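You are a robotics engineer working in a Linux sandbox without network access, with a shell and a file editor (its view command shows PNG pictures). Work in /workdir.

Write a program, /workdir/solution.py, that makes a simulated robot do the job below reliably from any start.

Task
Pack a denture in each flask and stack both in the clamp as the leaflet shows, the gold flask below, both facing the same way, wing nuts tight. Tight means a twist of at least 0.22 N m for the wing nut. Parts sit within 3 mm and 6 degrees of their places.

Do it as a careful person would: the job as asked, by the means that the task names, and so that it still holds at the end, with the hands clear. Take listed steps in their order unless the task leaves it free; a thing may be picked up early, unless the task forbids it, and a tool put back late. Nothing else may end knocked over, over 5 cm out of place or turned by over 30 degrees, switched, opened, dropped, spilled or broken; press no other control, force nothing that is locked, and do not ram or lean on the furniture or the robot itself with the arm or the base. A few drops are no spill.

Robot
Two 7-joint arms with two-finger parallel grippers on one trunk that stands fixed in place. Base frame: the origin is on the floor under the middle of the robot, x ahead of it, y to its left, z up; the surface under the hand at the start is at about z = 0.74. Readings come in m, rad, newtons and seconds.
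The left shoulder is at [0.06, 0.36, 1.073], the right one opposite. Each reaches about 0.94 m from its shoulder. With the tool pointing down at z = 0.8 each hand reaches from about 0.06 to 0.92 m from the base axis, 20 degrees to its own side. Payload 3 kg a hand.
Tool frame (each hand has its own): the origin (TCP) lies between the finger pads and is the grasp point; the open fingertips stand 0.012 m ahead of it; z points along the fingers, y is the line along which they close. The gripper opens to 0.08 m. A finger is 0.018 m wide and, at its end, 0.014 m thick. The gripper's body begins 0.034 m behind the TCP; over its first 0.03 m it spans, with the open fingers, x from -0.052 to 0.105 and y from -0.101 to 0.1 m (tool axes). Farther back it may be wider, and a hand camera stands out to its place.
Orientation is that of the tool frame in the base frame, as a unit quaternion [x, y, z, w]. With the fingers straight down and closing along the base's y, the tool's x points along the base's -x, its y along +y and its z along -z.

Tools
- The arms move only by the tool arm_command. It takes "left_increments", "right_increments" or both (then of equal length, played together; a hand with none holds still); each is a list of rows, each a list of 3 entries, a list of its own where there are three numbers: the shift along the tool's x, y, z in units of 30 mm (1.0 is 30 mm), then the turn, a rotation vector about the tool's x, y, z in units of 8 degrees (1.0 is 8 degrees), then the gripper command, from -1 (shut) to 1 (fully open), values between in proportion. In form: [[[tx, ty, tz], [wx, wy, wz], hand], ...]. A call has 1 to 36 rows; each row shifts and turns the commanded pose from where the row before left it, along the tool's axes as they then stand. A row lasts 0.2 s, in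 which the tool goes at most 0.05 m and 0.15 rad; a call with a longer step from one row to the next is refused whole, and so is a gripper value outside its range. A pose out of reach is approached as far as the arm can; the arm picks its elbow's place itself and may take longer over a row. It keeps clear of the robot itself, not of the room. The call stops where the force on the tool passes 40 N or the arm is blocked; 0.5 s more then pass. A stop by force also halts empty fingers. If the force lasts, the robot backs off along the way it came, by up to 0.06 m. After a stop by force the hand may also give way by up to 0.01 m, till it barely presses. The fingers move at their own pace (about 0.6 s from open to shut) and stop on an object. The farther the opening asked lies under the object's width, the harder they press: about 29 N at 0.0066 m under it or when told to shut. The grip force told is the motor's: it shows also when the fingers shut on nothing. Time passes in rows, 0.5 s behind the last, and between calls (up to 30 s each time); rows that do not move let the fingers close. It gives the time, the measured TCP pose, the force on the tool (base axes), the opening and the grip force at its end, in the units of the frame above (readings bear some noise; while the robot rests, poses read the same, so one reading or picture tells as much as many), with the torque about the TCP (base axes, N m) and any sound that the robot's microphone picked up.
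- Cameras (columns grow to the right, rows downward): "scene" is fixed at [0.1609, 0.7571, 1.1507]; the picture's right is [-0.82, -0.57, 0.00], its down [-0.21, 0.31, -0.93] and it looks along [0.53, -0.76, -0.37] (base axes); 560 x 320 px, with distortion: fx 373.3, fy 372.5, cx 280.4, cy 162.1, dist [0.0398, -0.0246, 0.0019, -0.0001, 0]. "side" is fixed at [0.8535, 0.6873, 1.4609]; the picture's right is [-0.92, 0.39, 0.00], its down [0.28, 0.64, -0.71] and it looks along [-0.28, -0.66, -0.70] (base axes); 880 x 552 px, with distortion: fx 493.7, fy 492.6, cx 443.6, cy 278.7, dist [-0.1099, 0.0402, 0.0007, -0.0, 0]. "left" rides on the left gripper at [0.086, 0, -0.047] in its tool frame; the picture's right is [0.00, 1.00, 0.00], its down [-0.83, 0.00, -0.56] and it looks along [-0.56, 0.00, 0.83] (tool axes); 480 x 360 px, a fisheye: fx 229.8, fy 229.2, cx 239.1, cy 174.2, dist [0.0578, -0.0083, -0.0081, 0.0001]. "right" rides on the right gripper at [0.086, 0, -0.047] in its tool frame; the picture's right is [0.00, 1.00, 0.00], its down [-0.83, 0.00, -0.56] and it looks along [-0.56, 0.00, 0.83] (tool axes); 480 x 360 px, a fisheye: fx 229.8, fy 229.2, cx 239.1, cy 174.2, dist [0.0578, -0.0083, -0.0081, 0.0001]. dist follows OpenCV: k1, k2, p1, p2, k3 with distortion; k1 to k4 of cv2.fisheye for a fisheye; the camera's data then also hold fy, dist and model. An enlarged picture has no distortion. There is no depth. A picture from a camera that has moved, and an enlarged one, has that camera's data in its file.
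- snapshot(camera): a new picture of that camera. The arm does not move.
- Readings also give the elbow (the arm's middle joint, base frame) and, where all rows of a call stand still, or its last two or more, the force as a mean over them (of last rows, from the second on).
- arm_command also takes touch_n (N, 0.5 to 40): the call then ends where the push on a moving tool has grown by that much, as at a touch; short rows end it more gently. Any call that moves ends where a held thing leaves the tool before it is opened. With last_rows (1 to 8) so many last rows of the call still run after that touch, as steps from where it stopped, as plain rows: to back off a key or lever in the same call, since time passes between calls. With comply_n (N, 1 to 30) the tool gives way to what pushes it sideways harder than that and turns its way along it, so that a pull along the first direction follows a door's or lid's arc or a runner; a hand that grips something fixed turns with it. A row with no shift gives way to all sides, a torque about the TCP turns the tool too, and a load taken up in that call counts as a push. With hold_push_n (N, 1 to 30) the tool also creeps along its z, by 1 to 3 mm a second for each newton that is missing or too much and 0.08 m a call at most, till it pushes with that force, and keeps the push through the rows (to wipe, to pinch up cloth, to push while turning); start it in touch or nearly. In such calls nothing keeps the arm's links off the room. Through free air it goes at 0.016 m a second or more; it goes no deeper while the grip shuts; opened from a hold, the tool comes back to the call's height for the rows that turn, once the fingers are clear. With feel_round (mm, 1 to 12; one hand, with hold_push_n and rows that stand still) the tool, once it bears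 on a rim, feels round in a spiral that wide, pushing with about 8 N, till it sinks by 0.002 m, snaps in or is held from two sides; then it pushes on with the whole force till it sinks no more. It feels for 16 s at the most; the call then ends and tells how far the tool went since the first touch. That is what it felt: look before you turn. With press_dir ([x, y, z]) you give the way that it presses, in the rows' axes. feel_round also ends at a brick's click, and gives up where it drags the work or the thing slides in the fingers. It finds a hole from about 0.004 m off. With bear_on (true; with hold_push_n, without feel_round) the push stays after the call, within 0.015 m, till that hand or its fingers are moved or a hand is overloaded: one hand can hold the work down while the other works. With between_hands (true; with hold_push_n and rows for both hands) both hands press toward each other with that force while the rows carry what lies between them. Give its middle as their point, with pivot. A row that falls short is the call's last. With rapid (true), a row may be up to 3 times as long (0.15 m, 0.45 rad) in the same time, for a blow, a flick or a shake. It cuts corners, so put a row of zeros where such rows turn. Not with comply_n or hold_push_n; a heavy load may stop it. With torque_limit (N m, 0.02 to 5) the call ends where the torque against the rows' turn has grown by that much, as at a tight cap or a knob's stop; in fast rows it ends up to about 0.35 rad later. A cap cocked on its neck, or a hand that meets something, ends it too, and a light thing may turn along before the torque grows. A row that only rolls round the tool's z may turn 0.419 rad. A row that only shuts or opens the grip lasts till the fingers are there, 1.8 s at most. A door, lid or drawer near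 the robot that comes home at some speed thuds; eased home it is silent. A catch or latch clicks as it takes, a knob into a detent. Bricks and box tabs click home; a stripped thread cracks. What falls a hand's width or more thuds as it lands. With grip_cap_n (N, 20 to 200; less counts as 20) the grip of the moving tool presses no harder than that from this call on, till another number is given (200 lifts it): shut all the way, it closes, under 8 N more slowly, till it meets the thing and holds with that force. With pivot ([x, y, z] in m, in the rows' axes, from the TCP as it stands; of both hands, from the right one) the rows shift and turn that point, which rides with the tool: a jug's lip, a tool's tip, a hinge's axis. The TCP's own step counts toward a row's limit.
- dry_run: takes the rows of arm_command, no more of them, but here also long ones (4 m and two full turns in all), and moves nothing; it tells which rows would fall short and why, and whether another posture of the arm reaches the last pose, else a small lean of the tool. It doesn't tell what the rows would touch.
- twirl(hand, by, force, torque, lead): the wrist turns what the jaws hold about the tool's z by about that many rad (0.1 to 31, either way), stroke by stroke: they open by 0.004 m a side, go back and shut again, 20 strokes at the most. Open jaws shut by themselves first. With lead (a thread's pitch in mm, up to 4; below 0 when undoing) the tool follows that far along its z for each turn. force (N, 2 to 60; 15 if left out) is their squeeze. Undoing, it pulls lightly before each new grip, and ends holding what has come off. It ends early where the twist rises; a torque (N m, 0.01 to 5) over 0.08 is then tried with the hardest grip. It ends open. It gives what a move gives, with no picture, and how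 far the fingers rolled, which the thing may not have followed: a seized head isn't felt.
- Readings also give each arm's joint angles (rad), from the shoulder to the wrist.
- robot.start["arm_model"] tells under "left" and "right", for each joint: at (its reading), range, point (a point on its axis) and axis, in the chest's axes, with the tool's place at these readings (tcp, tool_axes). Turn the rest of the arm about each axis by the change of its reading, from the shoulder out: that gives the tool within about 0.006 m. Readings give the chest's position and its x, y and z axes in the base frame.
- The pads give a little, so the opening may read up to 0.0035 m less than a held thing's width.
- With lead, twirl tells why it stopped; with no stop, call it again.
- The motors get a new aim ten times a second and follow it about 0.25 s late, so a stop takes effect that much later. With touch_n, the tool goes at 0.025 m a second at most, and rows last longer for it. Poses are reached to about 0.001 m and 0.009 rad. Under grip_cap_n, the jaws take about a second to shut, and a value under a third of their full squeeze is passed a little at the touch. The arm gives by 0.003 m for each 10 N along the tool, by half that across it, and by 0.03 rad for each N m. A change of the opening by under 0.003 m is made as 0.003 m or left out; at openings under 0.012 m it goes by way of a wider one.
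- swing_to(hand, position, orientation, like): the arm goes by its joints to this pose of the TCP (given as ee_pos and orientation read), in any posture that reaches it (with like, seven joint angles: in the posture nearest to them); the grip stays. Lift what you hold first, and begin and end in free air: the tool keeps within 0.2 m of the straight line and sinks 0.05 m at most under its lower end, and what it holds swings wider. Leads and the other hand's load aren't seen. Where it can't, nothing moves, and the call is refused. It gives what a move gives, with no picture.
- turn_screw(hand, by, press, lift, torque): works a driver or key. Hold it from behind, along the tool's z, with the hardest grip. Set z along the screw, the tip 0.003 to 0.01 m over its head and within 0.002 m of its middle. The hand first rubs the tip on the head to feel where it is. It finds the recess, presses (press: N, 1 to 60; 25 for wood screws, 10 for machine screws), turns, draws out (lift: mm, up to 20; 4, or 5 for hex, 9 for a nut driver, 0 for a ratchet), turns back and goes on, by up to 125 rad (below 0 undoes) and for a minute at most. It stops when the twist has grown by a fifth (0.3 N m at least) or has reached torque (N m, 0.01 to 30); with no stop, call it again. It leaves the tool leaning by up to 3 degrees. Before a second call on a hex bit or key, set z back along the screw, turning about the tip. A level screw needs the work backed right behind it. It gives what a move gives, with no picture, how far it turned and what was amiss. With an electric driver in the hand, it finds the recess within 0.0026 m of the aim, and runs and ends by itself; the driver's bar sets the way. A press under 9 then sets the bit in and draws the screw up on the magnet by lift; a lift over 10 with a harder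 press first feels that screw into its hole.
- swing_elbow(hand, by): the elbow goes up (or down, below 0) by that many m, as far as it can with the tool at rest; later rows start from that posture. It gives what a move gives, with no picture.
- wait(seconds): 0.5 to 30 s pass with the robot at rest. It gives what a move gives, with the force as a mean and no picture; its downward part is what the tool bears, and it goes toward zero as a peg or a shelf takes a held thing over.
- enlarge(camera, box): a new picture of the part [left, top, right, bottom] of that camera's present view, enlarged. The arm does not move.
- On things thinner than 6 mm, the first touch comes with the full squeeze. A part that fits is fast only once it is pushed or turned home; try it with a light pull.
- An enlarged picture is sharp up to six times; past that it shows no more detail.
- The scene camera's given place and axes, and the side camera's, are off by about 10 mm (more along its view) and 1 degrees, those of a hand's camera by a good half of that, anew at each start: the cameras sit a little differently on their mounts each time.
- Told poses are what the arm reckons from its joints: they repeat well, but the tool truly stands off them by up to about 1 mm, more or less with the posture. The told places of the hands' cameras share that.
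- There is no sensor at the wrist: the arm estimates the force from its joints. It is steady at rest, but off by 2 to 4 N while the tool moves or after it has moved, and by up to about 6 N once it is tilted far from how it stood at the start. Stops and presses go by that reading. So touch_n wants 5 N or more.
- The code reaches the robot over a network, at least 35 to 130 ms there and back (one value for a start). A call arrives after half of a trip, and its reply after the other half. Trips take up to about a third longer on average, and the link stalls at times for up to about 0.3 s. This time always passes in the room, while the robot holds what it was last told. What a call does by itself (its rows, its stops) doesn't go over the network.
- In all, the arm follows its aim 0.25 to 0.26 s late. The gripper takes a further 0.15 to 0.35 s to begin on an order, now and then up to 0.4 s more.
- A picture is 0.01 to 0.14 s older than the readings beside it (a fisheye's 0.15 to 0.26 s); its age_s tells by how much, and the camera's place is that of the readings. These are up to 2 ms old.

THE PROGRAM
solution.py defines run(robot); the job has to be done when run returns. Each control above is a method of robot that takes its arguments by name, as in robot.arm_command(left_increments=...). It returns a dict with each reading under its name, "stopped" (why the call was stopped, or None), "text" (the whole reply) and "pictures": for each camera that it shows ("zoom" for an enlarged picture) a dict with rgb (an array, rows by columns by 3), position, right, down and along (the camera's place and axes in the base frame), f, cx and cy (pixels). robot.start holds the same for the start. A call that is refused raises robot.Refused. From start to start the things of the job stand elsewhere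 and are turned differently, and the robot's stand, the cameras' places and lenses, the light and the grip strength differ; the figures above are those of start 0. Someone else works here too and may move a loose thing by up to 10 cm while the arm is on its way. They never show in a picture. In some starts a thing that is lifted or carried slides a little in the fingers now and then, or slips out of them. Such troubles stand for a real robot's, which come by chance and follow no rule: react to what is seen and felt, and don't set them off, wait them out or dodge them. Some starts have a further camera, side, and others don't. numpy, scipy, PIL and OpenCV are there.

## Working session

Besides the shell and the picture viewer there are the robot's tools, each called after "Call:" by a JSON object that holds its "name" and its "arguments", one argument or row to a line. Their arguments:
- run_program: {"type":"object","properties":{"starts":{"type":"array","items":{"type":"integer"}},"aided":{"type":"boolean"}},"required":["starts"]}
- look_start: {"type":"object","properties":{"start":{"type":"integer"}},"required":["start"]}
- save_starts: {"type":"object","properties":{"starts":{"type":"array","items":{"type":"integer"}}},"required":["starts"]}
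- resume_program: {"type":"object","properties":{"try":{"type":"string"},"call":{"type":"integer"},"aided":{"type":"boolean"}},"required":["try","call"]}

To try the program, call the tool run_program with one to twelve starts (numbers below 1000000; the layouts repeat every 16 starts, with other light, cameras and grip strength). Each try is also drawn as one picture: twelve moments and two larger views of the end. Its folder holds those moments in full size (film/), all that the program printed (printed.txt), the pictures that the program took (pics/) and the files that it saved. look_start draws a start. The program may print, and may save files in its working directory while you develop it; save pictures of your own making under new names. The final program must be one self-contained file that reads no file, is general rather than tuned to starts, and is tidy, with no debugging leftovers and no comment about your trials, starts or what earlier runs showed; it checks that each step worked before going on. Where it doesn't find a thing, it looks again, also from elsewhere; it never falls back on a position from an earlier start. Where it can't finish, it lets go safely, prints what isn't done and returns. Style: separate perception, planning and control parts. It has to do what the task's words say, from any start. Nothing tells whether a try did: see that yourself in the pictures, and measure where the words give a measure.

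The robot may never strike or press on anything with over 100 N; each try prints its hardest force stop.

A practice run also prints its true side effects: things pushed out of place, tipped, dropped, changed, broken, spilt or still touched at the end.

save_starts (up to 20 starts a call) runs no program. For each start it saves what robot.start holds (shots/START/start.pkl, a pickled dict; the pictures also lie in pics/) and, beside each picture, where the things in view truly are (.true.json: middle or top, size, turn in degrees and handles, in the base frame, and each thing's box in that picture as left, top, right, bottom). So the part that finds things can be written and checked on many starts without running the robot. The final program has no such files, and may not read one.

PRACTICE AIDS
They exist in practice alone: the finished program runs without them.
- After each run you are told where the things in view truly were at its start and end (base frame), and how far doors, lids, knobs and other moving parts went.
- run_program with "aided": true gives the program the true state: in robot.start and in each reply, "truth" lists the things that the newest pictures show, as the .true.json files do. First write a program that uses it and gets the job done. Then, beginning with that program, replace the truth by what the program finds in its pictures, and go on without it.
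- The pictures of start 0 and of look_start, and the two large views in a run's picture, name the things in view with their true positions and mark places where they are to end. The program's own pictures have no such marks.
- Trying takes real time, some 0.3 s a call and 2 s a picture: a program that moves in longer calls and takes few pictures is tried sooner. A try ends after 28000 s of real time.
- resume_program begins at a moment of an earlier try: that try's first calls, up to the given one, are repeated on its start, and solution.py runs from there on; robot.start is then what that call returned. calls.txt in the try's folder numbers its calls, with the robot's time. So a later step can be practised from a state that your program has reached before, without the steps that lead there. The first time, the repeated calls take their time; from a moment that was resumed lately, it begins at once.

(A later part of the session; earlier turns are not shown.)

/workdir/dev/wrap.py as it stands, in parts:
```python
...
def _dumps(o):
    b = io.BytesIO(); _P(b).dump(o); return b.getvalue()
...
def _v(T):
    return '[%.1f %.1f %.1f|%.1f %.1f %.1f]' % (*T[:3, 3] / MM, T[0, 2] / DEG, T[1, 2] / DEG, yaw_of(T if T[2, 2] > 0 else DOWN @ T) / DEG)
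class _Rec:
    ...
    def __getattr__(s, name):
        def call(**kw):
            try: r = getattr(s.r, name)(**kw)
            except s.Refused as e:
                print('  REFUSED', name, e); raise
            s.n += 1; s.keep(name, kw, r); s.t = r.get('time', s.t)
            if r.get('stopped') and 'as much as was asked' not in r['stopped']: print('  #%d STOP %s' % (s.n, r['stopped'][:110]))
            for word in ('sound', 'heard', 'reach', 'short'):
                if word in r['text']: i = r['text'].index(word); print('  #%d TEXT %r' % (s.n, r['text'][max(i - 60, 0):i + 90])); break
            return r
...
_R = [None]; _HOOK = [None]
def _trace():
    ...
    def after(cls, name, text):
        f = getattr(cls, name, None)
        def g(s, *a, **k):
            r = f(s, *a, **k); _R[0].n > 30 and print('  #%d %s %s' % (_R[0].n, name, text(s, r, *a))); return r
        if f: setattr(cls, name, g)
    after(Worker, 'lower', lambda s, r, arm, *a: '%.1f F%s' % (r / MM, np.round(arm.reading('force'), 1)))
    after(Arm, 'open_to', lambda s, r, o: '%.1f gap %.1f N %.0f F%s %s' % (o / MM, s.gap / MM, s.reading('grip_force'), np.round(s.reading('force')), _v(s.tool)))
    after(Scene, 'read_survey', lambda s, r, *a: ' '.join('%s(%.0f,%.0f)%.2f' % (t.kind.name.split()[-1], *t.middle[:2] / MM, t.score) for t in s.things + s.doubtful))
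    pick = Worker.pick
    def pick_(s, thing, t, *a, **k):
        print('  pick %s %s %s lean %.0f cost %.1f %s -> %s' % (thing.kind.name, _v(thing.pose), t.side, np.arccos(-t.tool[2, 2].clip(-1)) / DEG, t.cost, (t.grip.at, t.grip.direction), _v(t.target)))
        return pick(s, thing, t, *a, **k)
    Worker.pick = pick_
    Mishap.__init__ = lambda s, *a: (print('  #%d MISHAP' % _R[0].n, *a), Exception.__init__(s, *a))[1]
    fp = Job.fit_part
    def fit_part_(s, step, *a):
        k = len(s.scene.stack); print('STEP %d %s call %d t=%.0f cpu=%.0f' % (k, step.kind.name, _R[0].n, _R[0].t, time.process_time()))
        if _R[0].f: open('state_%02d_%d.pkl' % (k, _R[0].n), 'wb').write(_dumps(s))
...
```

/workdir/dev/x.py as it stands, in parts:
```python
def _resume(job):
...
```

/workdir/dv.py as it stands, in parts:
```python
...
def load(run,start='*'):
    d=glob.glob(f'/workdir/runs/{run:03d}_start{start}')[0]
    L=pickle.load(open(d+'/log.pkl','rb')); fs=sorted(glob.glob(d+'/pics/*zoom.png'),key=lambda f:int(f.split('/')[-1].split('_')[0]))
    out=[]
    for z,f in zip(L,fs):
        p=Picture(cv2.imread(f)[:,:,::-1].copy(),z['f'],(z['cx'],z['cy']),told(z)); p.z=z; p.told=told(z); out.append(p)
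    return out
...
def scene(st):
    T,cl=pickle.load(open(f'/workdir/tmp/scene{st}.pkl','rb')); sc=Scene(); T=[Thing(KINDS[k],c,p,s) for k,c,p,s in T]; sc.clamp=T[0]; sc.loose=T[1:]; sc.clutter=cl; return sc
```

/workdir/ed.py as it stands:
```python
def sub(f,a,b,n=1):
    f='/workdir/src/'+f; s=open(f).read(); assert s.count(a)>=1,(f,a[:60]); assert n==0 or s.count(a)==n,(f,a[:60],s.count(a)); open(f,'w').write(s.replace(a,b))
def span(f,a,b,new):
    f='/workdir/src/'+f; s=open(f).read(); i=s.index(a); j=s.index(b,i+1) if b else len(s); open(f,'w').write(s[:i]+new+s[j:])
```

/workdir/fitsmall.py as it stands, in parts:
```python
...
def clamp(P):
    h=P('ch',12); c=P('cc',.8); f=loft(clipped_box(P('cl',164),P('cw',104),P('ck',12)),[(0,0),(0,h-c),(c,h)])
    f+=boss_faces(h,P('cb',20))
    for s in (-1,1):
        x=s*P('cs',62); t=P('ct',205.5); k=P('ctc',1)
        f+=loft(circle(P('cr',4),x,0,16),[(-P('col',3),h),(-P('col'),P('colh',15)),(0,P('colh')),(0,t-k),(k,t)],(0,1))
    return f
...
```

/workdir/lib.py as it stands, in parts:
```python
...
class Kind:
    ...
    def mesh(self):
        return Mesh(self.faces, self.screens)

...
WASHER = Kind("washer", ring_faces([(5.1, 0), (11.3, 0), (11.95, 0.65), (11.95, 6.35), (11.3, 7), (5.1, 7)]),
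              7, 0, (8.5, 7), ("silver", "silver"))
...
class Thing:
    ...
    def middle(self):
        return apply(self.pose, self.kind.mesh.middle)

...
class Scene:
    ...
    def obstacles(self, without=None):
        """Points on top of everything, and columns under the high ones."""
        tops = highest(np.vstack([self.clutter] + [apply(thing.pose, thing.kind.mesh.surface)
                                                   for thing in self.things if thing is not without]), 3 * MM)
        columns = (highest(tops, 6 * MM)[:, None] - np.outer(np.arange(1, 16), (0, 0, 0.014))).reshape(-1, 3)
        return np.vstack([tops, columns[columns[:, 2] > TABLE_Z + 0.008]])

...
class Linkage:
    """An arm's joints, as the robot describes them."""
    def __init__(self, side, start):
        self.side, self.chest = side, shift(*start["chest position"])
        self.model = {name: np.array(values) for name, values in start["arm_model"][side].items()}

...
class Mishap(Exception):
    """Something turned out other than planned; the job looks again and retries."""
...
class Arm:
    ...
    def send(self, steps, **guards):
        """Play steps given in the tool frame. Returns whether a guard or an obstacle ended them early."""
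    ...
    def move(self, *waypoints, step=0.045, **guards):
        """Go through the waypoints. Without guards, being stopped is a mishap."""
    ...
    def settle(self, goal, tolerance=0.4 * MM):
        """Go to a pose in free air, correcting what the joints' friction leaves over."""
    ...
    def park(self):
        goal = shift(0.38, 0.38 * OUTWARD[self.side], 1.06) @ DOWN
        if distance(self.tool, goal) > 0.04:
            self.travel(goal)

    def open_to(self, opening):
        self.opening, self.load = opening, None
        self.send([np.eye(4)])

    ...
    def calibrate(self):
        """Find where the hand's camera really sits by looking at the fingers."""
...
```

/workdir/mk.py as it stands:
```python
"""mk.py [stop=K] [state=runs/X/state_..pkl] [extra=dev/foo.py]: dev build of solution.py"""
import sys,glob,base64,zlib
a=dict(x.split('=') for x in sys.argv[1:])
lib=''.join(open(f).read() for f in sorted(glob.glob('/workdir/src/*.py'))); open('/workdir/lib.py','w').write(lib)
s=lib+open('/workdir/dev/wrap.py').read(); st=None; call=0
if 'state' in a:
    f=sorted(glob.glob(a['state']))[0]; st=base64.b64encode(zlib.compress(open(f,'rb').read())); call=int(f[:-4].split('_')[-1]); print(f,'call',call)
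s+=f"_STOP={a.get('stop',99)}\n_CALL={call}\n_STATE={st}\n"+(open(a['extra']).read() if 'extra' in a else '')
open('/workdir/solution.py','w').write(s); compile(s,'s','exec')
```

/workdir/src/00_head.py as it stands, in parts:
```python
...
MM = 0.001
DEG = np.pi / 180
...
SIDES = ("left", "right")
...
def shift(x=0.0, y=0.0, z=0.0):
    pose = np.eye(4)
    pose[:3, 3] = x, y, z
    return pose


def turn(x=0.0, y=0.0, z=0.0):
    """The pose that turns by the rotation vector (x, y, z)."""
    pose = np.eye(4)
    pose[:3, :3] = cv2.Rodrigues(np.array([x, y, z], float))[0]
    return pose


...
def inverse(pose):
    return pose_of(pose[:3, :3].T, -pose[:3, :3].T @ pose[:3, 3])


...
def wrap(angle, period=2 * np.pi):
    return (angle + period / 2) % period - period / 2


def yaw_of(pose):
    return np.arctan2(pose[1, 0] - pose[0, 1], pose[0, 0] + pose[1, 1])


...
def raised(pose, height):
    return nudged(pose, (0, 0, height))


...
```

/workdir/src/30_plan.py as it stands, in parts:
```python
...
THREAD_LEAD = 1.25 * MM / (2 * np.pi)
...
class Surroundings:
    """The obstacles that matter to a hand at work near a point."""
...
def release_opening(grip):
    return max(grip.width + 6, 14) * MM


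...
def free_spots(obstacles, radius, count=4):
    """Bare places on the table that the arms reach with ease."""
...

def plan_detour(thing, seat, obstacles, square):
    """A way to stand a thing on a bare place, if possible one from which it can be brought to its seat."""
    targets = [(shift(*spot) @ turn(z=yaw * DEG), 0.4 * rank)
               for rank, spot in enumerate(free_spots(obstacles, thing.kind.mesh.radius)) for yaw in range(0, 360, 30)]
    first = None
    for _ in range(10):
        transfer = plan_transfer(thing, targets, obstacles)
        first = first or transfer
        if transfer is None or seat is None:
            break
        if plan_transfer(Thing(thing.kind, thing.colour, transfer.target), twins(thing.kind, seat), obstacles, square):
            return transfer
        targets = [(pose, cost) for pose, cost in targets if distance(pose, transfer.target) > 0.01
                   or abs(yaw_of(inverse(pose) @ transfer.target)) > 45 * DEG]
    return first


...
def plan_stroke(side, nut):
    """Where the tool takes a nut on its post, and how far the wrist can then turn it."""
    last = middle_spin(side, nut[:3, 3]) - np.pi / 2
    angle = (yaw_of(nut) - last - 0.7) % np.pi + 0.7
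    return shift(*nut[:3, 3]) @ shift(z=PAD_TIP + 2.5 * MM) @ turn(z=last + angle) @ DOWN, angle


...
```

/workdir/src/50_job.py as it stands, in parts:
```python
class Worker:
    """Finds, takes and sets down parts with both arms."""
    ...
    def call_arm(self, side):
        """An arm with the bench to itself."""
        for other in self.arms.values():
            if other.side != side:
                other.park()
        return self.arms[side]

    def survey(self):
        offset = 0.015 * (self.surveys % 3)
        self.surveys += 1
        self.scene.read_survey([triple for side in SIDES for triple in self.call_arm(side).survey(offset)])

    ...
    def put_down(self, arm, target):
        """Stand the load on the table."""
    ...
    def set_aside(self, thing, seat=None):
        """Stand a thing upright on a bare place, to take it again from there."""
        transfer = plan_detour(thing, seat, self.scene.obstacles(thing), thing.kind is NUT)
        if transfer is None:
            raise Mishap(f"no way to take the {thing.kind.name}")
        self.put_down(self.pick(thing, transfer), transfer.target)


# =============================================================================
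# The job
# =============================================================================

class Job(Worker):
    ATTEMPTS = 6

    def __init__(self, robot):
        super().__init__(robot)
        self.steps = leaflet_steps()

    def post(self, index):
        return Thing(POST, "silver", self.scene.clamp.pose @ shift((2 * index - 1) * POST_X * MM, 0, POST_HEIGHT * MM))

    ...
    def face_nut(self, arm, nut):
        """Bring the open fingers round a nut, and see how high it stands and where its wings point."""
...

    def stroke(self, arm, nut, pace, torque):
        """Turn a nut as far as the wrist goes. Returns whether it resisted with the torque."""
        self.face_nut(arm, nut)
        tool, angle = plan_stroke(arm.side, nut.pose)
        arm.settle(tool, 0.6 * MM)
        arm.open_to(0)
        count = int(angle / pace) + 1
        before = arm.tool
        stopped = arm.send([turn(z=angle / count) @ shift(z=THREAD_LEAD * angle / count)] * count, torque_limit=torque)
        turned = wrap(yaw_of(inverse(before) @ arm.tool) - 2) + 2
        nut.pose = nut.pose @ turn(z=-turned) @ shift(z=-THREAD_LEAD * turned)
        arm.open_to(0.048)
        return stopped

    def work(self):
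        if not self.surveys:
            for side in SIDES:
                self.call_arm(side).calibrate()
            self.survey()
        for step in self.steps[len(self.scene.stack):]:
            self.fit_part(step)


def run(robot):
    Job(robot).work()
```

Call:
{"name": "resume_program", "arguments": {
  "try": "021_start9",
  "call": 764
}}

```text
start 9: the program ran to its end; ended at 1096 s after 1 calls; force stops 0; side effects: none; picture: runs/022_start9/film.png
truly, at the start (base frame, m): flask clamp middle [0.595, 0.078, 0.843], turned -91.0 degrees; gold flask bottom middle [0.483, 0.24, 0.756], turned -116.0 degrees; knock-out disc middle [0.787, 0.412, 0.747], turned -174.0 degrees; plaster mould middle [0.431, 0.37, 0.754], turned -158.0 degrees; upper denture middle [0.724, 0.206, 0.748], turned -2.0 degrees; gold flask top middle [0.609, 0.233, 0.758], turned -102.0 degrees; gold flask lid middle [0.656, 0.36, 0.749], turned -91.0 degrees; silver flask bottom middle [0.562, -0.088, 0.756], turned -83.0 degrees; knock-out disc middle [0.746, -0.233, 0.747], turned 91.0 degrees; plaster mould middle [0.505, -0.207, 0.754], turned 87.0 degrees; upper denture middle [0.43, 0.028, 0.748], turned 106.0 degrees; silver flask top middle [0.676, -0.083, 0.758], turned -97.0 degrees; silver flask lid middle [0.615, -0.212, 0.749], turned 104.0 degrees; pressure bar middle [0.692, 0.075, 0.746], turned -87.0 degrees; red spring middle [0.771, 0.353, 0.751], turned 69.0 degrees; thick washer middle [0.78, 0.134, 0.753], turned -44.0 degrees
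truly, at the end (base frame, m): flask clamp middle [0.595, 0.078, 0.843], turned -91.0 degrees; gold flask bottom middle [0.595, 0.078, 0.77], turned 89.0 degrees; gold flask top middle [0.595, 0.078, 0.799], turned 90.0 degrees; gold flask lid middle [0.595, 0.077, 0.82], turned 89.0 degrees; silver flask bottom middle [0.595, 0.077, 0.838], turned 90.0 degrees; silver flask top middle [0.595, 0.077, 0.867], turned 90.0 degrees; silver flask lid middle [0.595, 0.077, 0.888], turned 90.0 degrees; pressure bar middle [0.595, 0.078, 0.896], turned -91.0 degrees; red spring middle [0.594, 0.015, 0.913], turned 59.0 degrees; thick washer middle [0.594, 0.016, 0.927], turned -38.0 degrees; red spring middle [0.596, 0.139, 0.913], turned 124.0 degrees; thick washer middle [0.595, 0.14, 0.927], turned -28.0 degrees; wing nut middle [0.594, 0.016, 0.941], turned 170.0 degrees; wing nut middle [0.596, 0.14, 0.941], turned 1.0 degrees; parts board middle [0.783, 0.067, 0.75], turned -90.0 degrees; blue upper cast middle [0.554, 0.505, 0.761], turned -90.0 degrees
AttributeError: 'Arm' object has no attribute 'linkage'
```

```bash
cd /workdir; grep -v "open_to" runs/022*/log.txt | cut -c1-330
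```

```text
ack (most recent call last):
  File "solution.py", line 1770, in run
    _resume(job)
    ~~~~~~~^^^^^
  File "solution.py", line 1781, in _resume
    job.stroke(arm,nuts[0],.3,.5)
    ~~~~~~~~~~^^^^^^^^^^^^^^^^^^^
  File "solution.py", line 1671, in stroke
    self.face_nut(arm, nut)
    ~~~~~~~~~~~~~^^^^^^^^^^
  File "solution.py", line 1659, in face_nut
    arm.travel(raised(tool, 0.028))
    ~~~~~~~~~~^^^^^^^^^^^^^^^^^^^^^
  File "solution.py", line 1320, in travel
    way = np.linspace(self.reading("joint angles"), self.linkage.joints_for(at_least(goal, height)), 12)
                                                    ^^^^^^^^^^^^
AttributeError: 'Arm' object has no attribute 'linkage'
```

```bash
cd /workdir && python - <<'E'
import pickle,glob
s=pickle.load(open(sorted(glob.glob('/workdir/shots/*/start.pkl'))[0],'rb'))
w=open('dev/wrap.py').read()
w=w.replace("            _resume(job)\n","            for a in job.arms.values(): a.linkage = Linkage(a.side, _MODEL)\n            _resume(job)\n")+'_MODEL = %r\n'%{'arm_model':s['arm_model'],'chest position':list(s['chest position'])}
open('dev/wrap.py','w').write(w)
E
python mk.py 'state=runs/021_start9/state_20*' extra=dev/x.py
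```

```text
runs/021_start9/state_20_764.pkl call 764
```

Call:
{"name": "resume_program", "arguments": {
  "try": "021_start9",
  "call": 764
}}

```text
start 9: the program ran to its end; ended at 1314 s after 192 calls; force stops 0; side effects: none; picture: runs/023_start9/film.png
truly, at the start (base frame, m): flask clamp middle [0.595, 0.078, 0.843], turned -91.0 degrees; gold flask bottom middle [0.483, 0.24, 0.756], turned -116.0 degrees; knock-out disc middle [0.787, 0.412, 0.747], turned -174.0 degrees; plaster mould middle [0.431, 0.37, 0.754], turned -158.0 degrees; upper denture middle [0.724, 0.206, 0.748], turned -2.0 degrees; gold flask top middle [0.609, 0.233, 0.758], turned -102.0 degrees; gold flask lid middle [0.656, 0.36, 0.749], turned -91.0 degrees; silver flask bottom middle [0.562, -0.088, 0.756], turned -83.0 degrees; knock-out disc middle [0.746, -0.233, 0.747], turned 91.0 degrees; plaster mould middle [0.505, -0.207, 0.754], turned 87.0 degrees; upper denture middle [0.43, 0.028, 0.748], turned 106.0 degrees; silver flask top middle [0.676, -0.083, 0.758], turned -97.0 degrees; silver flask lid middle [0.615, -0.212, 0.749], turned 104.0 degrees; pressure bar middle [0.692, 0.075, 0.746], turned -87.0 degrees; red spring middle [0.771, 0.353, 0.751], turned 69.0 degrees; thick washer middle [0.78, 0.134, 0.753], turned -44.0 degrees
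truly, at the end (base frame, m): flask clamp middle [0.594, 0.078, 0.843], turned -91.0 degrees; gold flask bottom middle [0.595, 0.078, 0.77], turned 89.0 degrees; gold flask top middle [0.595, 0.078, 0.799], turned 89.0 degrees; gold flask lid middle [0.595, 0.077, 0.82], turned 89.0 degrees; silver flask bottom middle [0.595, 0.077, 0.838], turned 89.0 degrees; silver flask top middle [0.595, 0.077, 0.866], turned 89.0 degrees; silver flask lid middle [0.595, 0.077, 0.888], turned 89.0 degrees; pressure bar middle [0.595, 0.077, 0.895], turned -91.0 degrees; red spring middle [0.593, 0.015, 0.912], turned 58.0 degrees; thick washer middle [0.593, 0.016, 0.927], turned -40.0 degrees; red spring middle [0.596, 0.139, 0.912], turned 123.0 degrees; thick washer middle [0.596, 0.14, 0.927], turned -29.0 degrees; wing nut middle [0.593, 0.016, 0.94], turned 177.0 degrees; wing nut middle [0.596, 0.14, 0.94], turned 50.0 degrees; blue upper cast middle [0.554, 0.505, 0.761], turned -90.0 degrees; orange mounting plate middle [0.555, 0.605, 0.755], turned -90.0 degrees
park 1314.0 [379.3 -380.5 1060.5|0.1 0.2 -0.2] gap 47.7 [ 2.  2. -2.] -0.3 []
```

```bash
cd /workdir; grep -v "open_to" runs/023*/log.txt | cut -c1-330
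```

```text
  #768 stroke/face_nut NUT 0.77 [594.1 15.3 931.3|-0.4 0.1 170.9] d[-0.3 -0.3 -0.2]
  #779 _resume/face_nut NUT 0.78 [595.4 139.4 931.1|-0.3 0.0 -179.1] d[-0.2 -0.3 -0.3]
TORQUE [-0.07, -0.12, -0.23, -0.16, -0.16, -0.2, -0.09, -0.08, -0.15, -0.23, -0.07, -0.19, -0.07, -0.17, 0.0, -0.02, -0.01, -0.04, -0.14, -0.12, -0.26, -0.25, -0.16, -0.15, -0.27, -0.14, -0.15, -0.01, -0.02, 0.01, -0.06, -0.06, 0.05, 0.1, 0.07, 0.02]
end 1155.0 [595.6 139.2 944.6|-0.1 0.2 -0.9] gap 15.4 [ 0. -1. -0.] 0.02 []
wait 1157.7 [595.7 139.2 944.6|-0.1 0.2 -0.8] gap 15.4 [ 0. -2. -0.] -0.01 []
open 1158.9 [595.8 139.8 945.4|-0.1 0.2 -0.8] gap 48.3 [ 0.  1. -1.] -0.05 []
  #822 _resume/face_nut NUT 0.86 [595.8 139.3 930.3|0.2 0.2 -179.5] d[ 0.1 -0.4 -0.8]
  #827 _resume/face_nut NUT 0.81 [594.1 15.4 930.9|-0.5 0.2 -9.6] d[-0.3 -0.2  0.2]
TORQUE [-0.11, 0.19, 0.14, 0.05, 0.13, 0.16, 0.16, -0.02, 0.18, 0.15, 0.15, -0.03, 0.02, -0.22, -0.04, 0.05, 0.23, 0.05, 0.05, 0.05, 0.18, 0.17, 0.2, 0.37, 0.36, 0.29, 0.28, 0.49, 0.52, 0.42, 0.04, 0.22, 0.39, 0.35, 0.48, 0.46]
end 1202.4 [593.9 15.5 946.3|-0.4 -0.2 8.6] gap 15.4 [-6. -3.  2.] 0.46 []
wait 1205.0 [593.9 15.5 946.3|-0.4 -0.2 9.1] gap 15.4 [-6. -4.  2.] 0.17 []
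open 1206.7 [594.1 15.6 946.5|-0.4 -0.1 9.1] gap 48.2 [-0.  0. -1.] -0.2 []
  #869 _resume/face_nut NUT 0.78 [594.5 15.6 929.9|0.2 0.0 23.6] d[ 0.  0. -1.]
  #874 _resume/face_nut NUT 0.83 [595.5 139.3 930.6|-0.3 -0.0 -178.7] d[-0.1 -0.4  0.2]
TORQUE [-0.1, 0.05, 0.13, -0.2, -0.11, 0.01, -0.02, 0.06, 0.23, 0.13, 0.16, 0.28, 0.2, 0.11, 0.21, 0.34, 0.26, 0.32, 0.3, 0.31, 0.33, 0.42, 0.31, 0.45, 0.62, 0.44, 0.21, 0.38, 0.52, 0.34, 0.43, 0.55, 0.63, 1.59]
end 1247.7 [595.9 139.5 945.7|0.1 -0.1 -14.6] gap 16.2 [ 1. -1.  4.] 1.59 []
wait 1250.3 [596.0 139.7 945.6|0.1 0.0 -13.6] gap 16.5 [4. 1. 2.] 1.18 []
open 1251.8 [595.9 139.7 944.3|0.1 0.0 -11.6] gap 47.5 [ 2.  1. -1.] -0.17 []
  #914 _resume/face_nut NUT 0.72 [596.0 139.7 930.0|0.3 0.2 -130.2] d[ 0.3 -0.  -0.5]
  #919 _resume/face_nut NUT 0.81 [594.1 15.5 930.5|-0.5 -0.3 22.9] d[-0.3 -0.   0.6]
TORQUE [0.15, 0.12, 0.01, -0.13, -0.06, -0.01, 0.43, 0.54, 0.5, 0.61, 0.75, 0.66, 1.16, 1.54]
end 1278.8 [593.6 15.5 946.3|-0.1 -0.1 -135.8] gap 19.4 [ 1. -0.  3.] 1.54 []
wait 1281.4 [593.0 15.5 946.1|-0.3 -0.1 -135.4] gap 19.5 [1. 0. 0.] 1.21 []
open 1282.7 [594.3 15.2 944.9|-0.3 -0.1 -132.5] gap 47.7 [ 1.  0. -0.] -0.11 []
  #942 _resume/face_nut NUT 0.77 [593.5 15.1 930.2|-0.5 -0.2 -3.4] d[-0.9 -0.5 -0.4]
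travel 1287.3 [800.3 -349.4 949.3|-0.2 -0.1 -86.0] gap 47.7 [ 1.  1. -1.] -0.26 []
3 4.599999999999909 [ 0.009  0.731  0.009  1.299 -0.009  1.115 -1.482] [ 0.01  0.73  0.    1.31  0.    1.11 -1.49]
travel 1294.6 [399.8 -200.1 899.3|0.0 0.0 57.3] gap 47.7 [ 0.  1. -0.] 0.02 []
3 7.2999999999999545 [ 0.419 -0.178  0.023  2.801  0.007  0.52   1.435] [ 0.44 -0.18  0.    2.8   0.    0.52  1.44]
travel 1302.9 [699.4 -149.5 900.8|17.2 -37.3 -114.8] gap 47.7 [ 0.  1. -1.] -0.14 []
3 8.300000000000182 [ 0.501  0.648 -0.007  1.653 -0.913  1.124 -0.972] [ 0.49  0.65  0.    1.65 -0.92  1.13 -0.97]
travel 1309.8 [448.7 -100.2 900.1|32.5 -0.1 -0.1] gap 47.7 [-0.  1.  0.] -0.19 []
3 6.899999999999864 [ 0.435  0.035  0.103  2.585 -1.611  0.298  2.066] [ 0.54  0.04  0.    2.58 -1.6   0.29  2.06]
park 1314.0 [379.3 -380.5 1060.5|0.1 0.2 -0.2] gap 47.7 [ 2.  2. -2.] -0.3 []
```

```bash
cd /workdir
for d in runs/008* runs/012* runs/02[13]*; do echo $d $(stat -c %y $d/solution.py | cut -c12-19) $(ls -tr $d/pics/*.png | head -1 | xargs stat -c %y | cut -c12-19) $(ls -t $d/pics/*.png | head -1 | xargs stat -c %y | cut -c12-19) $(stat -c %y $d/film.png | cut -c12-19) $(tail -1 $d/calls.txt | cut -c1-60); done; grep -h STEP runs/01[3-7]*/log.txt; df -h /workdir | tail -1; du -sh runs
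```

```text
runs/008_start0 11:21:09 00:00:00 00:00:00 00:00:00 132 95.4 s arm_command
runs/008_start1 11:21:08 00:00:00 00:00:00 00:00:00 132 95.9 s arm_command
runs/008_start2 11:20:53 00:00:00 00:00:00 00:00:00 132 109.8 s arm_command
runs/008_start3 11:21:09 00:00:00 00:00:00 00:00:00 132 110.7 s arm_command
runs/008_start4 11:20:53 00:00:00 00:00:00 00:00:00 132 101.3 s arm_command
runs/008_start5 11:21:09 00:00:00 00:00:00 00:00:00 132 102.5 s arm_command
runs/008_start6 11:20:53 00:00:00 00:00:00 00:00:00 132 99.4 s arm_command
runs/008_start7 11:20:54 00:00:00 00:00:00 00:00:00 132 97.9 s arm_command
runs/012_start11 13:42:16 00:00:00 00:00:00 00:00:00 111 126.4 s enlarge
runs/012_start9 13:42:16 00:00:00 00:00:00 00:00:00 117 145.7 s enlarge
runs/021_start9 17:05:47 00:00:00 00:00:00 00:00:00 828 1195.0 s arm_command
runs/023_start9 18:23:40 00:00:00 00:00:00 00:00:00 956 1314.0 s swing_to
STEP 0 flask bottom call 96 t=0 cpu=0
STEP 1 knock-out disc call 125 t=127 cpu=3
STEP 2 plaster mould call 151 t=158 cpu=6
STEP 3 denture call 176 t=189 cpu=8
STEP 4 flask top call 203 t=221 cpu=10
STEP 5 flask lid call 228 t=256 cpu=13
STEP 5 flask lid call 228 t=0 cpu=1
STEP 6 flask bottom call 255 t=293 cpu=3
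STEP 7 knock-out disc call 281 t=331 cpu=5
STEP 8 plaster mould call 309 t=364 cpu=7
STEP 9 denture call 335 t=394 cpu=9
STEP 9 denture call 335 t=0 cpu=0
STEP 9 denture call 335 t=0 cpu=0
STEP 10 flask top call 363 t=437 cpu=3
STEP 11 flask lid call 392 t=479 cpu=6
STEP 12 pressure bar call 419 t=511 cpu=7
STEP 12 pressure bar call 419 t=0 cpu=0
STEP 13 spring call 447 t=550 cpu=3
STEP 14 spring call 475 t=590 cpu=4
STEP 15 washer call 505 t=633 cpu=5
STEP 16 washer call 535 t=669 cpu=7
STEP 17 wing nut call 566 t=704 cpu=8
/dev/vda        252G  2.2G   80G   3% /
690M	runs
```

```bash
cd /workdir && python - <<'E'
from ed import *
sub('30_plan.py','''def plan_detour(thing, seat, obstacles, square):
    """A way to stand a thing on a bare place, if possible one from which it can be brought to its seat."""
    targets = [(shift(*spot) @ turn(z=yaw * DEG), 0.4 * rank)
               for rank, spot in enumerate(free_spots(obstacles, thing.kind.mesh.radius)) for yaw in range(0, 360, 30)]
    first = None
''','''def resting_poses(kind, obstacles):
    return [(shift(*spot) @ turn(z=yaw * DEG), 0.4 * rank)
            for rank, spot in enumerate(free_spots(obstacles, kind.mesh.radius)) for yaw in range(0, 360, 30)]


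def plan_put_down(side, load, obstacles):
    """Where a hand can best stand its load on the table."""
    def cost(target):
        pose, extra = target
        return extra + Surroundings(obstacles, pose[:3, 3]).cost(side, pose @ inverse(load.pose), release_opening(load.grip))

    return min(resting_poses(load.thing.kind, obstacles), key=cost)[0]


def plan_detour(thing, seat, obstacles, square):
    """A way to stand a thing on a bare place, if possible one from which it can be brought to its seat."""
    targets, first = resting_poses(thing.kind, obstacles), None
''')
sub('50_job.py','''        self.put_down(self.pick(thing, transfer), transfer.target)
''','''        self.put_down(self.pick(thing, transfer), transfer.target)

    def empty_hands(self):
        for arm in self.arms.values():
            if arm.load:
                arm.move(raised(arm.tool, 0.03), step=0.005)
                self.put_down(arm, plan_put_down(arm.side, arm.load, self.scene.obstacles(arm.load.thing)))
            elif arm.opening == 0:
                arm.open_to(arm.gap + 8 * MM)
''')
span('50_job.py','    def stroke(',None,'''    def stroke(self, arm, nut, pace, torque):
        """Turn a nut as far as the wrist goes in one call. Returns whether it resisted with the torque."""
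        self.face_nut(arm, nut)
        tool, angle = plan_stroke(arm.side, nut.pose)
        arm.settle(tool, 0.6 * MM)
        arm.open_to(0)
        before = arm.tool
        count = min(round(angle / pace), 36)
        stopped = arm.send([turn(z=pace) @ shift(z=THREAD_LEAD * pace)] * count, torque_limit=torque)
        turned = wrap(yaw_of(inverse(before) @ arm.tool) - 2) + 2
        nut.pose = nut.pose @ turn(z=-turned) @ shift(z=-THREAD_LEAD * turned)
        arm.open_to(0.048)
        return stopped

    def tighten(self):
        """Run both nuts down, then tighten them by turns so that the bar stays level."""
        arm = self.call_arm("left" if self.scene.clamp.middle[1] > 0 else "right")
        washers, nuts = self.scene.stack[-4:-2], self.scene.stack[-2:]
        for washer, nut in zip(washers, nuts):
            for _ in range(14):
                if nut.pose[2, 3] < washer.pose[2, 3] + WASHER.height + 2 * MM or self.stroke(arm, nut, 18 * DEG, 0.5):
                    break
        for pace, torque in ((5 * DEG, 0.4), (1.8 * DEG, 0.65)):
            if not any(all([self.stroke(arm, nut, pace, torque) for nut in nuts]) for _ in range(12)):
                raise Mishap("the wing nuts don't get tight")

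    def persist(self, task, *details):
        """Do a task; after a mishap, empty the hands, look over the bench and try again."""
        for attempt in range(self.ATTEMPTS):
            try:
                if attempt:
                    self.empty_hands()
                    self.survey()
                return task(*details)
            except Mishap as mishap:
                print(f"Trouble: {mishap}.")
        raise Mishap("too many troubles")

    def work(self):
        if not self.surveys:
            for side in SIDES:
                self.call_arm(side).calibrate()
            self.survey()
        for step in self.steps[len(self.scene.stack):]:
            self.persist(self.fit_part, step)
        self.persist(self.tighten)
        for arm in self.arms.values():
            arm.park()


def run(robot):
    Job(robot).work()
''')
sub('50_job.py','ATTEMPTS = 6','ATTEMPTS = 3')
w=open('dev/wrap.py').read()
w=w.replace("    pick = Worker.pick\n","""    after(Job, 'stroke', lambda s, r, arm, nut, pace, tq: '%s %.1f %s' % (r, pace / DEG, _v(nut.pose)))
    tg = Job.tighten
    def tighten_(s):
        print('STEP 19 tighten call %d t=%.0f' % (_R[0].n, _R[0].t))
        if _R[0].f: open('state_19_%d.pkl' % _R[0].n, 'wb').write(_dumps(s))
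        if 19 >= _STOP: raise _Stop
        tg(s); print('DONE t=%.0f cpu=%.0f mishaps %d' % (_R[0].t, time.process_time(), open('log.txt').read().count('MISHAP')))
    Job.tighten = tighten_
    pick = Worker.pick
""")
w=w.replace("for word in ('sound', 'heard', 'reach', 'short'):","if 'feel_round' in kw: print('  #%d FEEL' % s.n, [l for l in r['text'].split('\\n') if not l.startswith(('left_', 'right_', 'chest', 'time'))])\n            for word in ('sound', 'heard', 'reach', 'short', 'leant'):")
open('dev/wrap.py','w').write(w)
E
python mk.py
```

```text
(no output)
```

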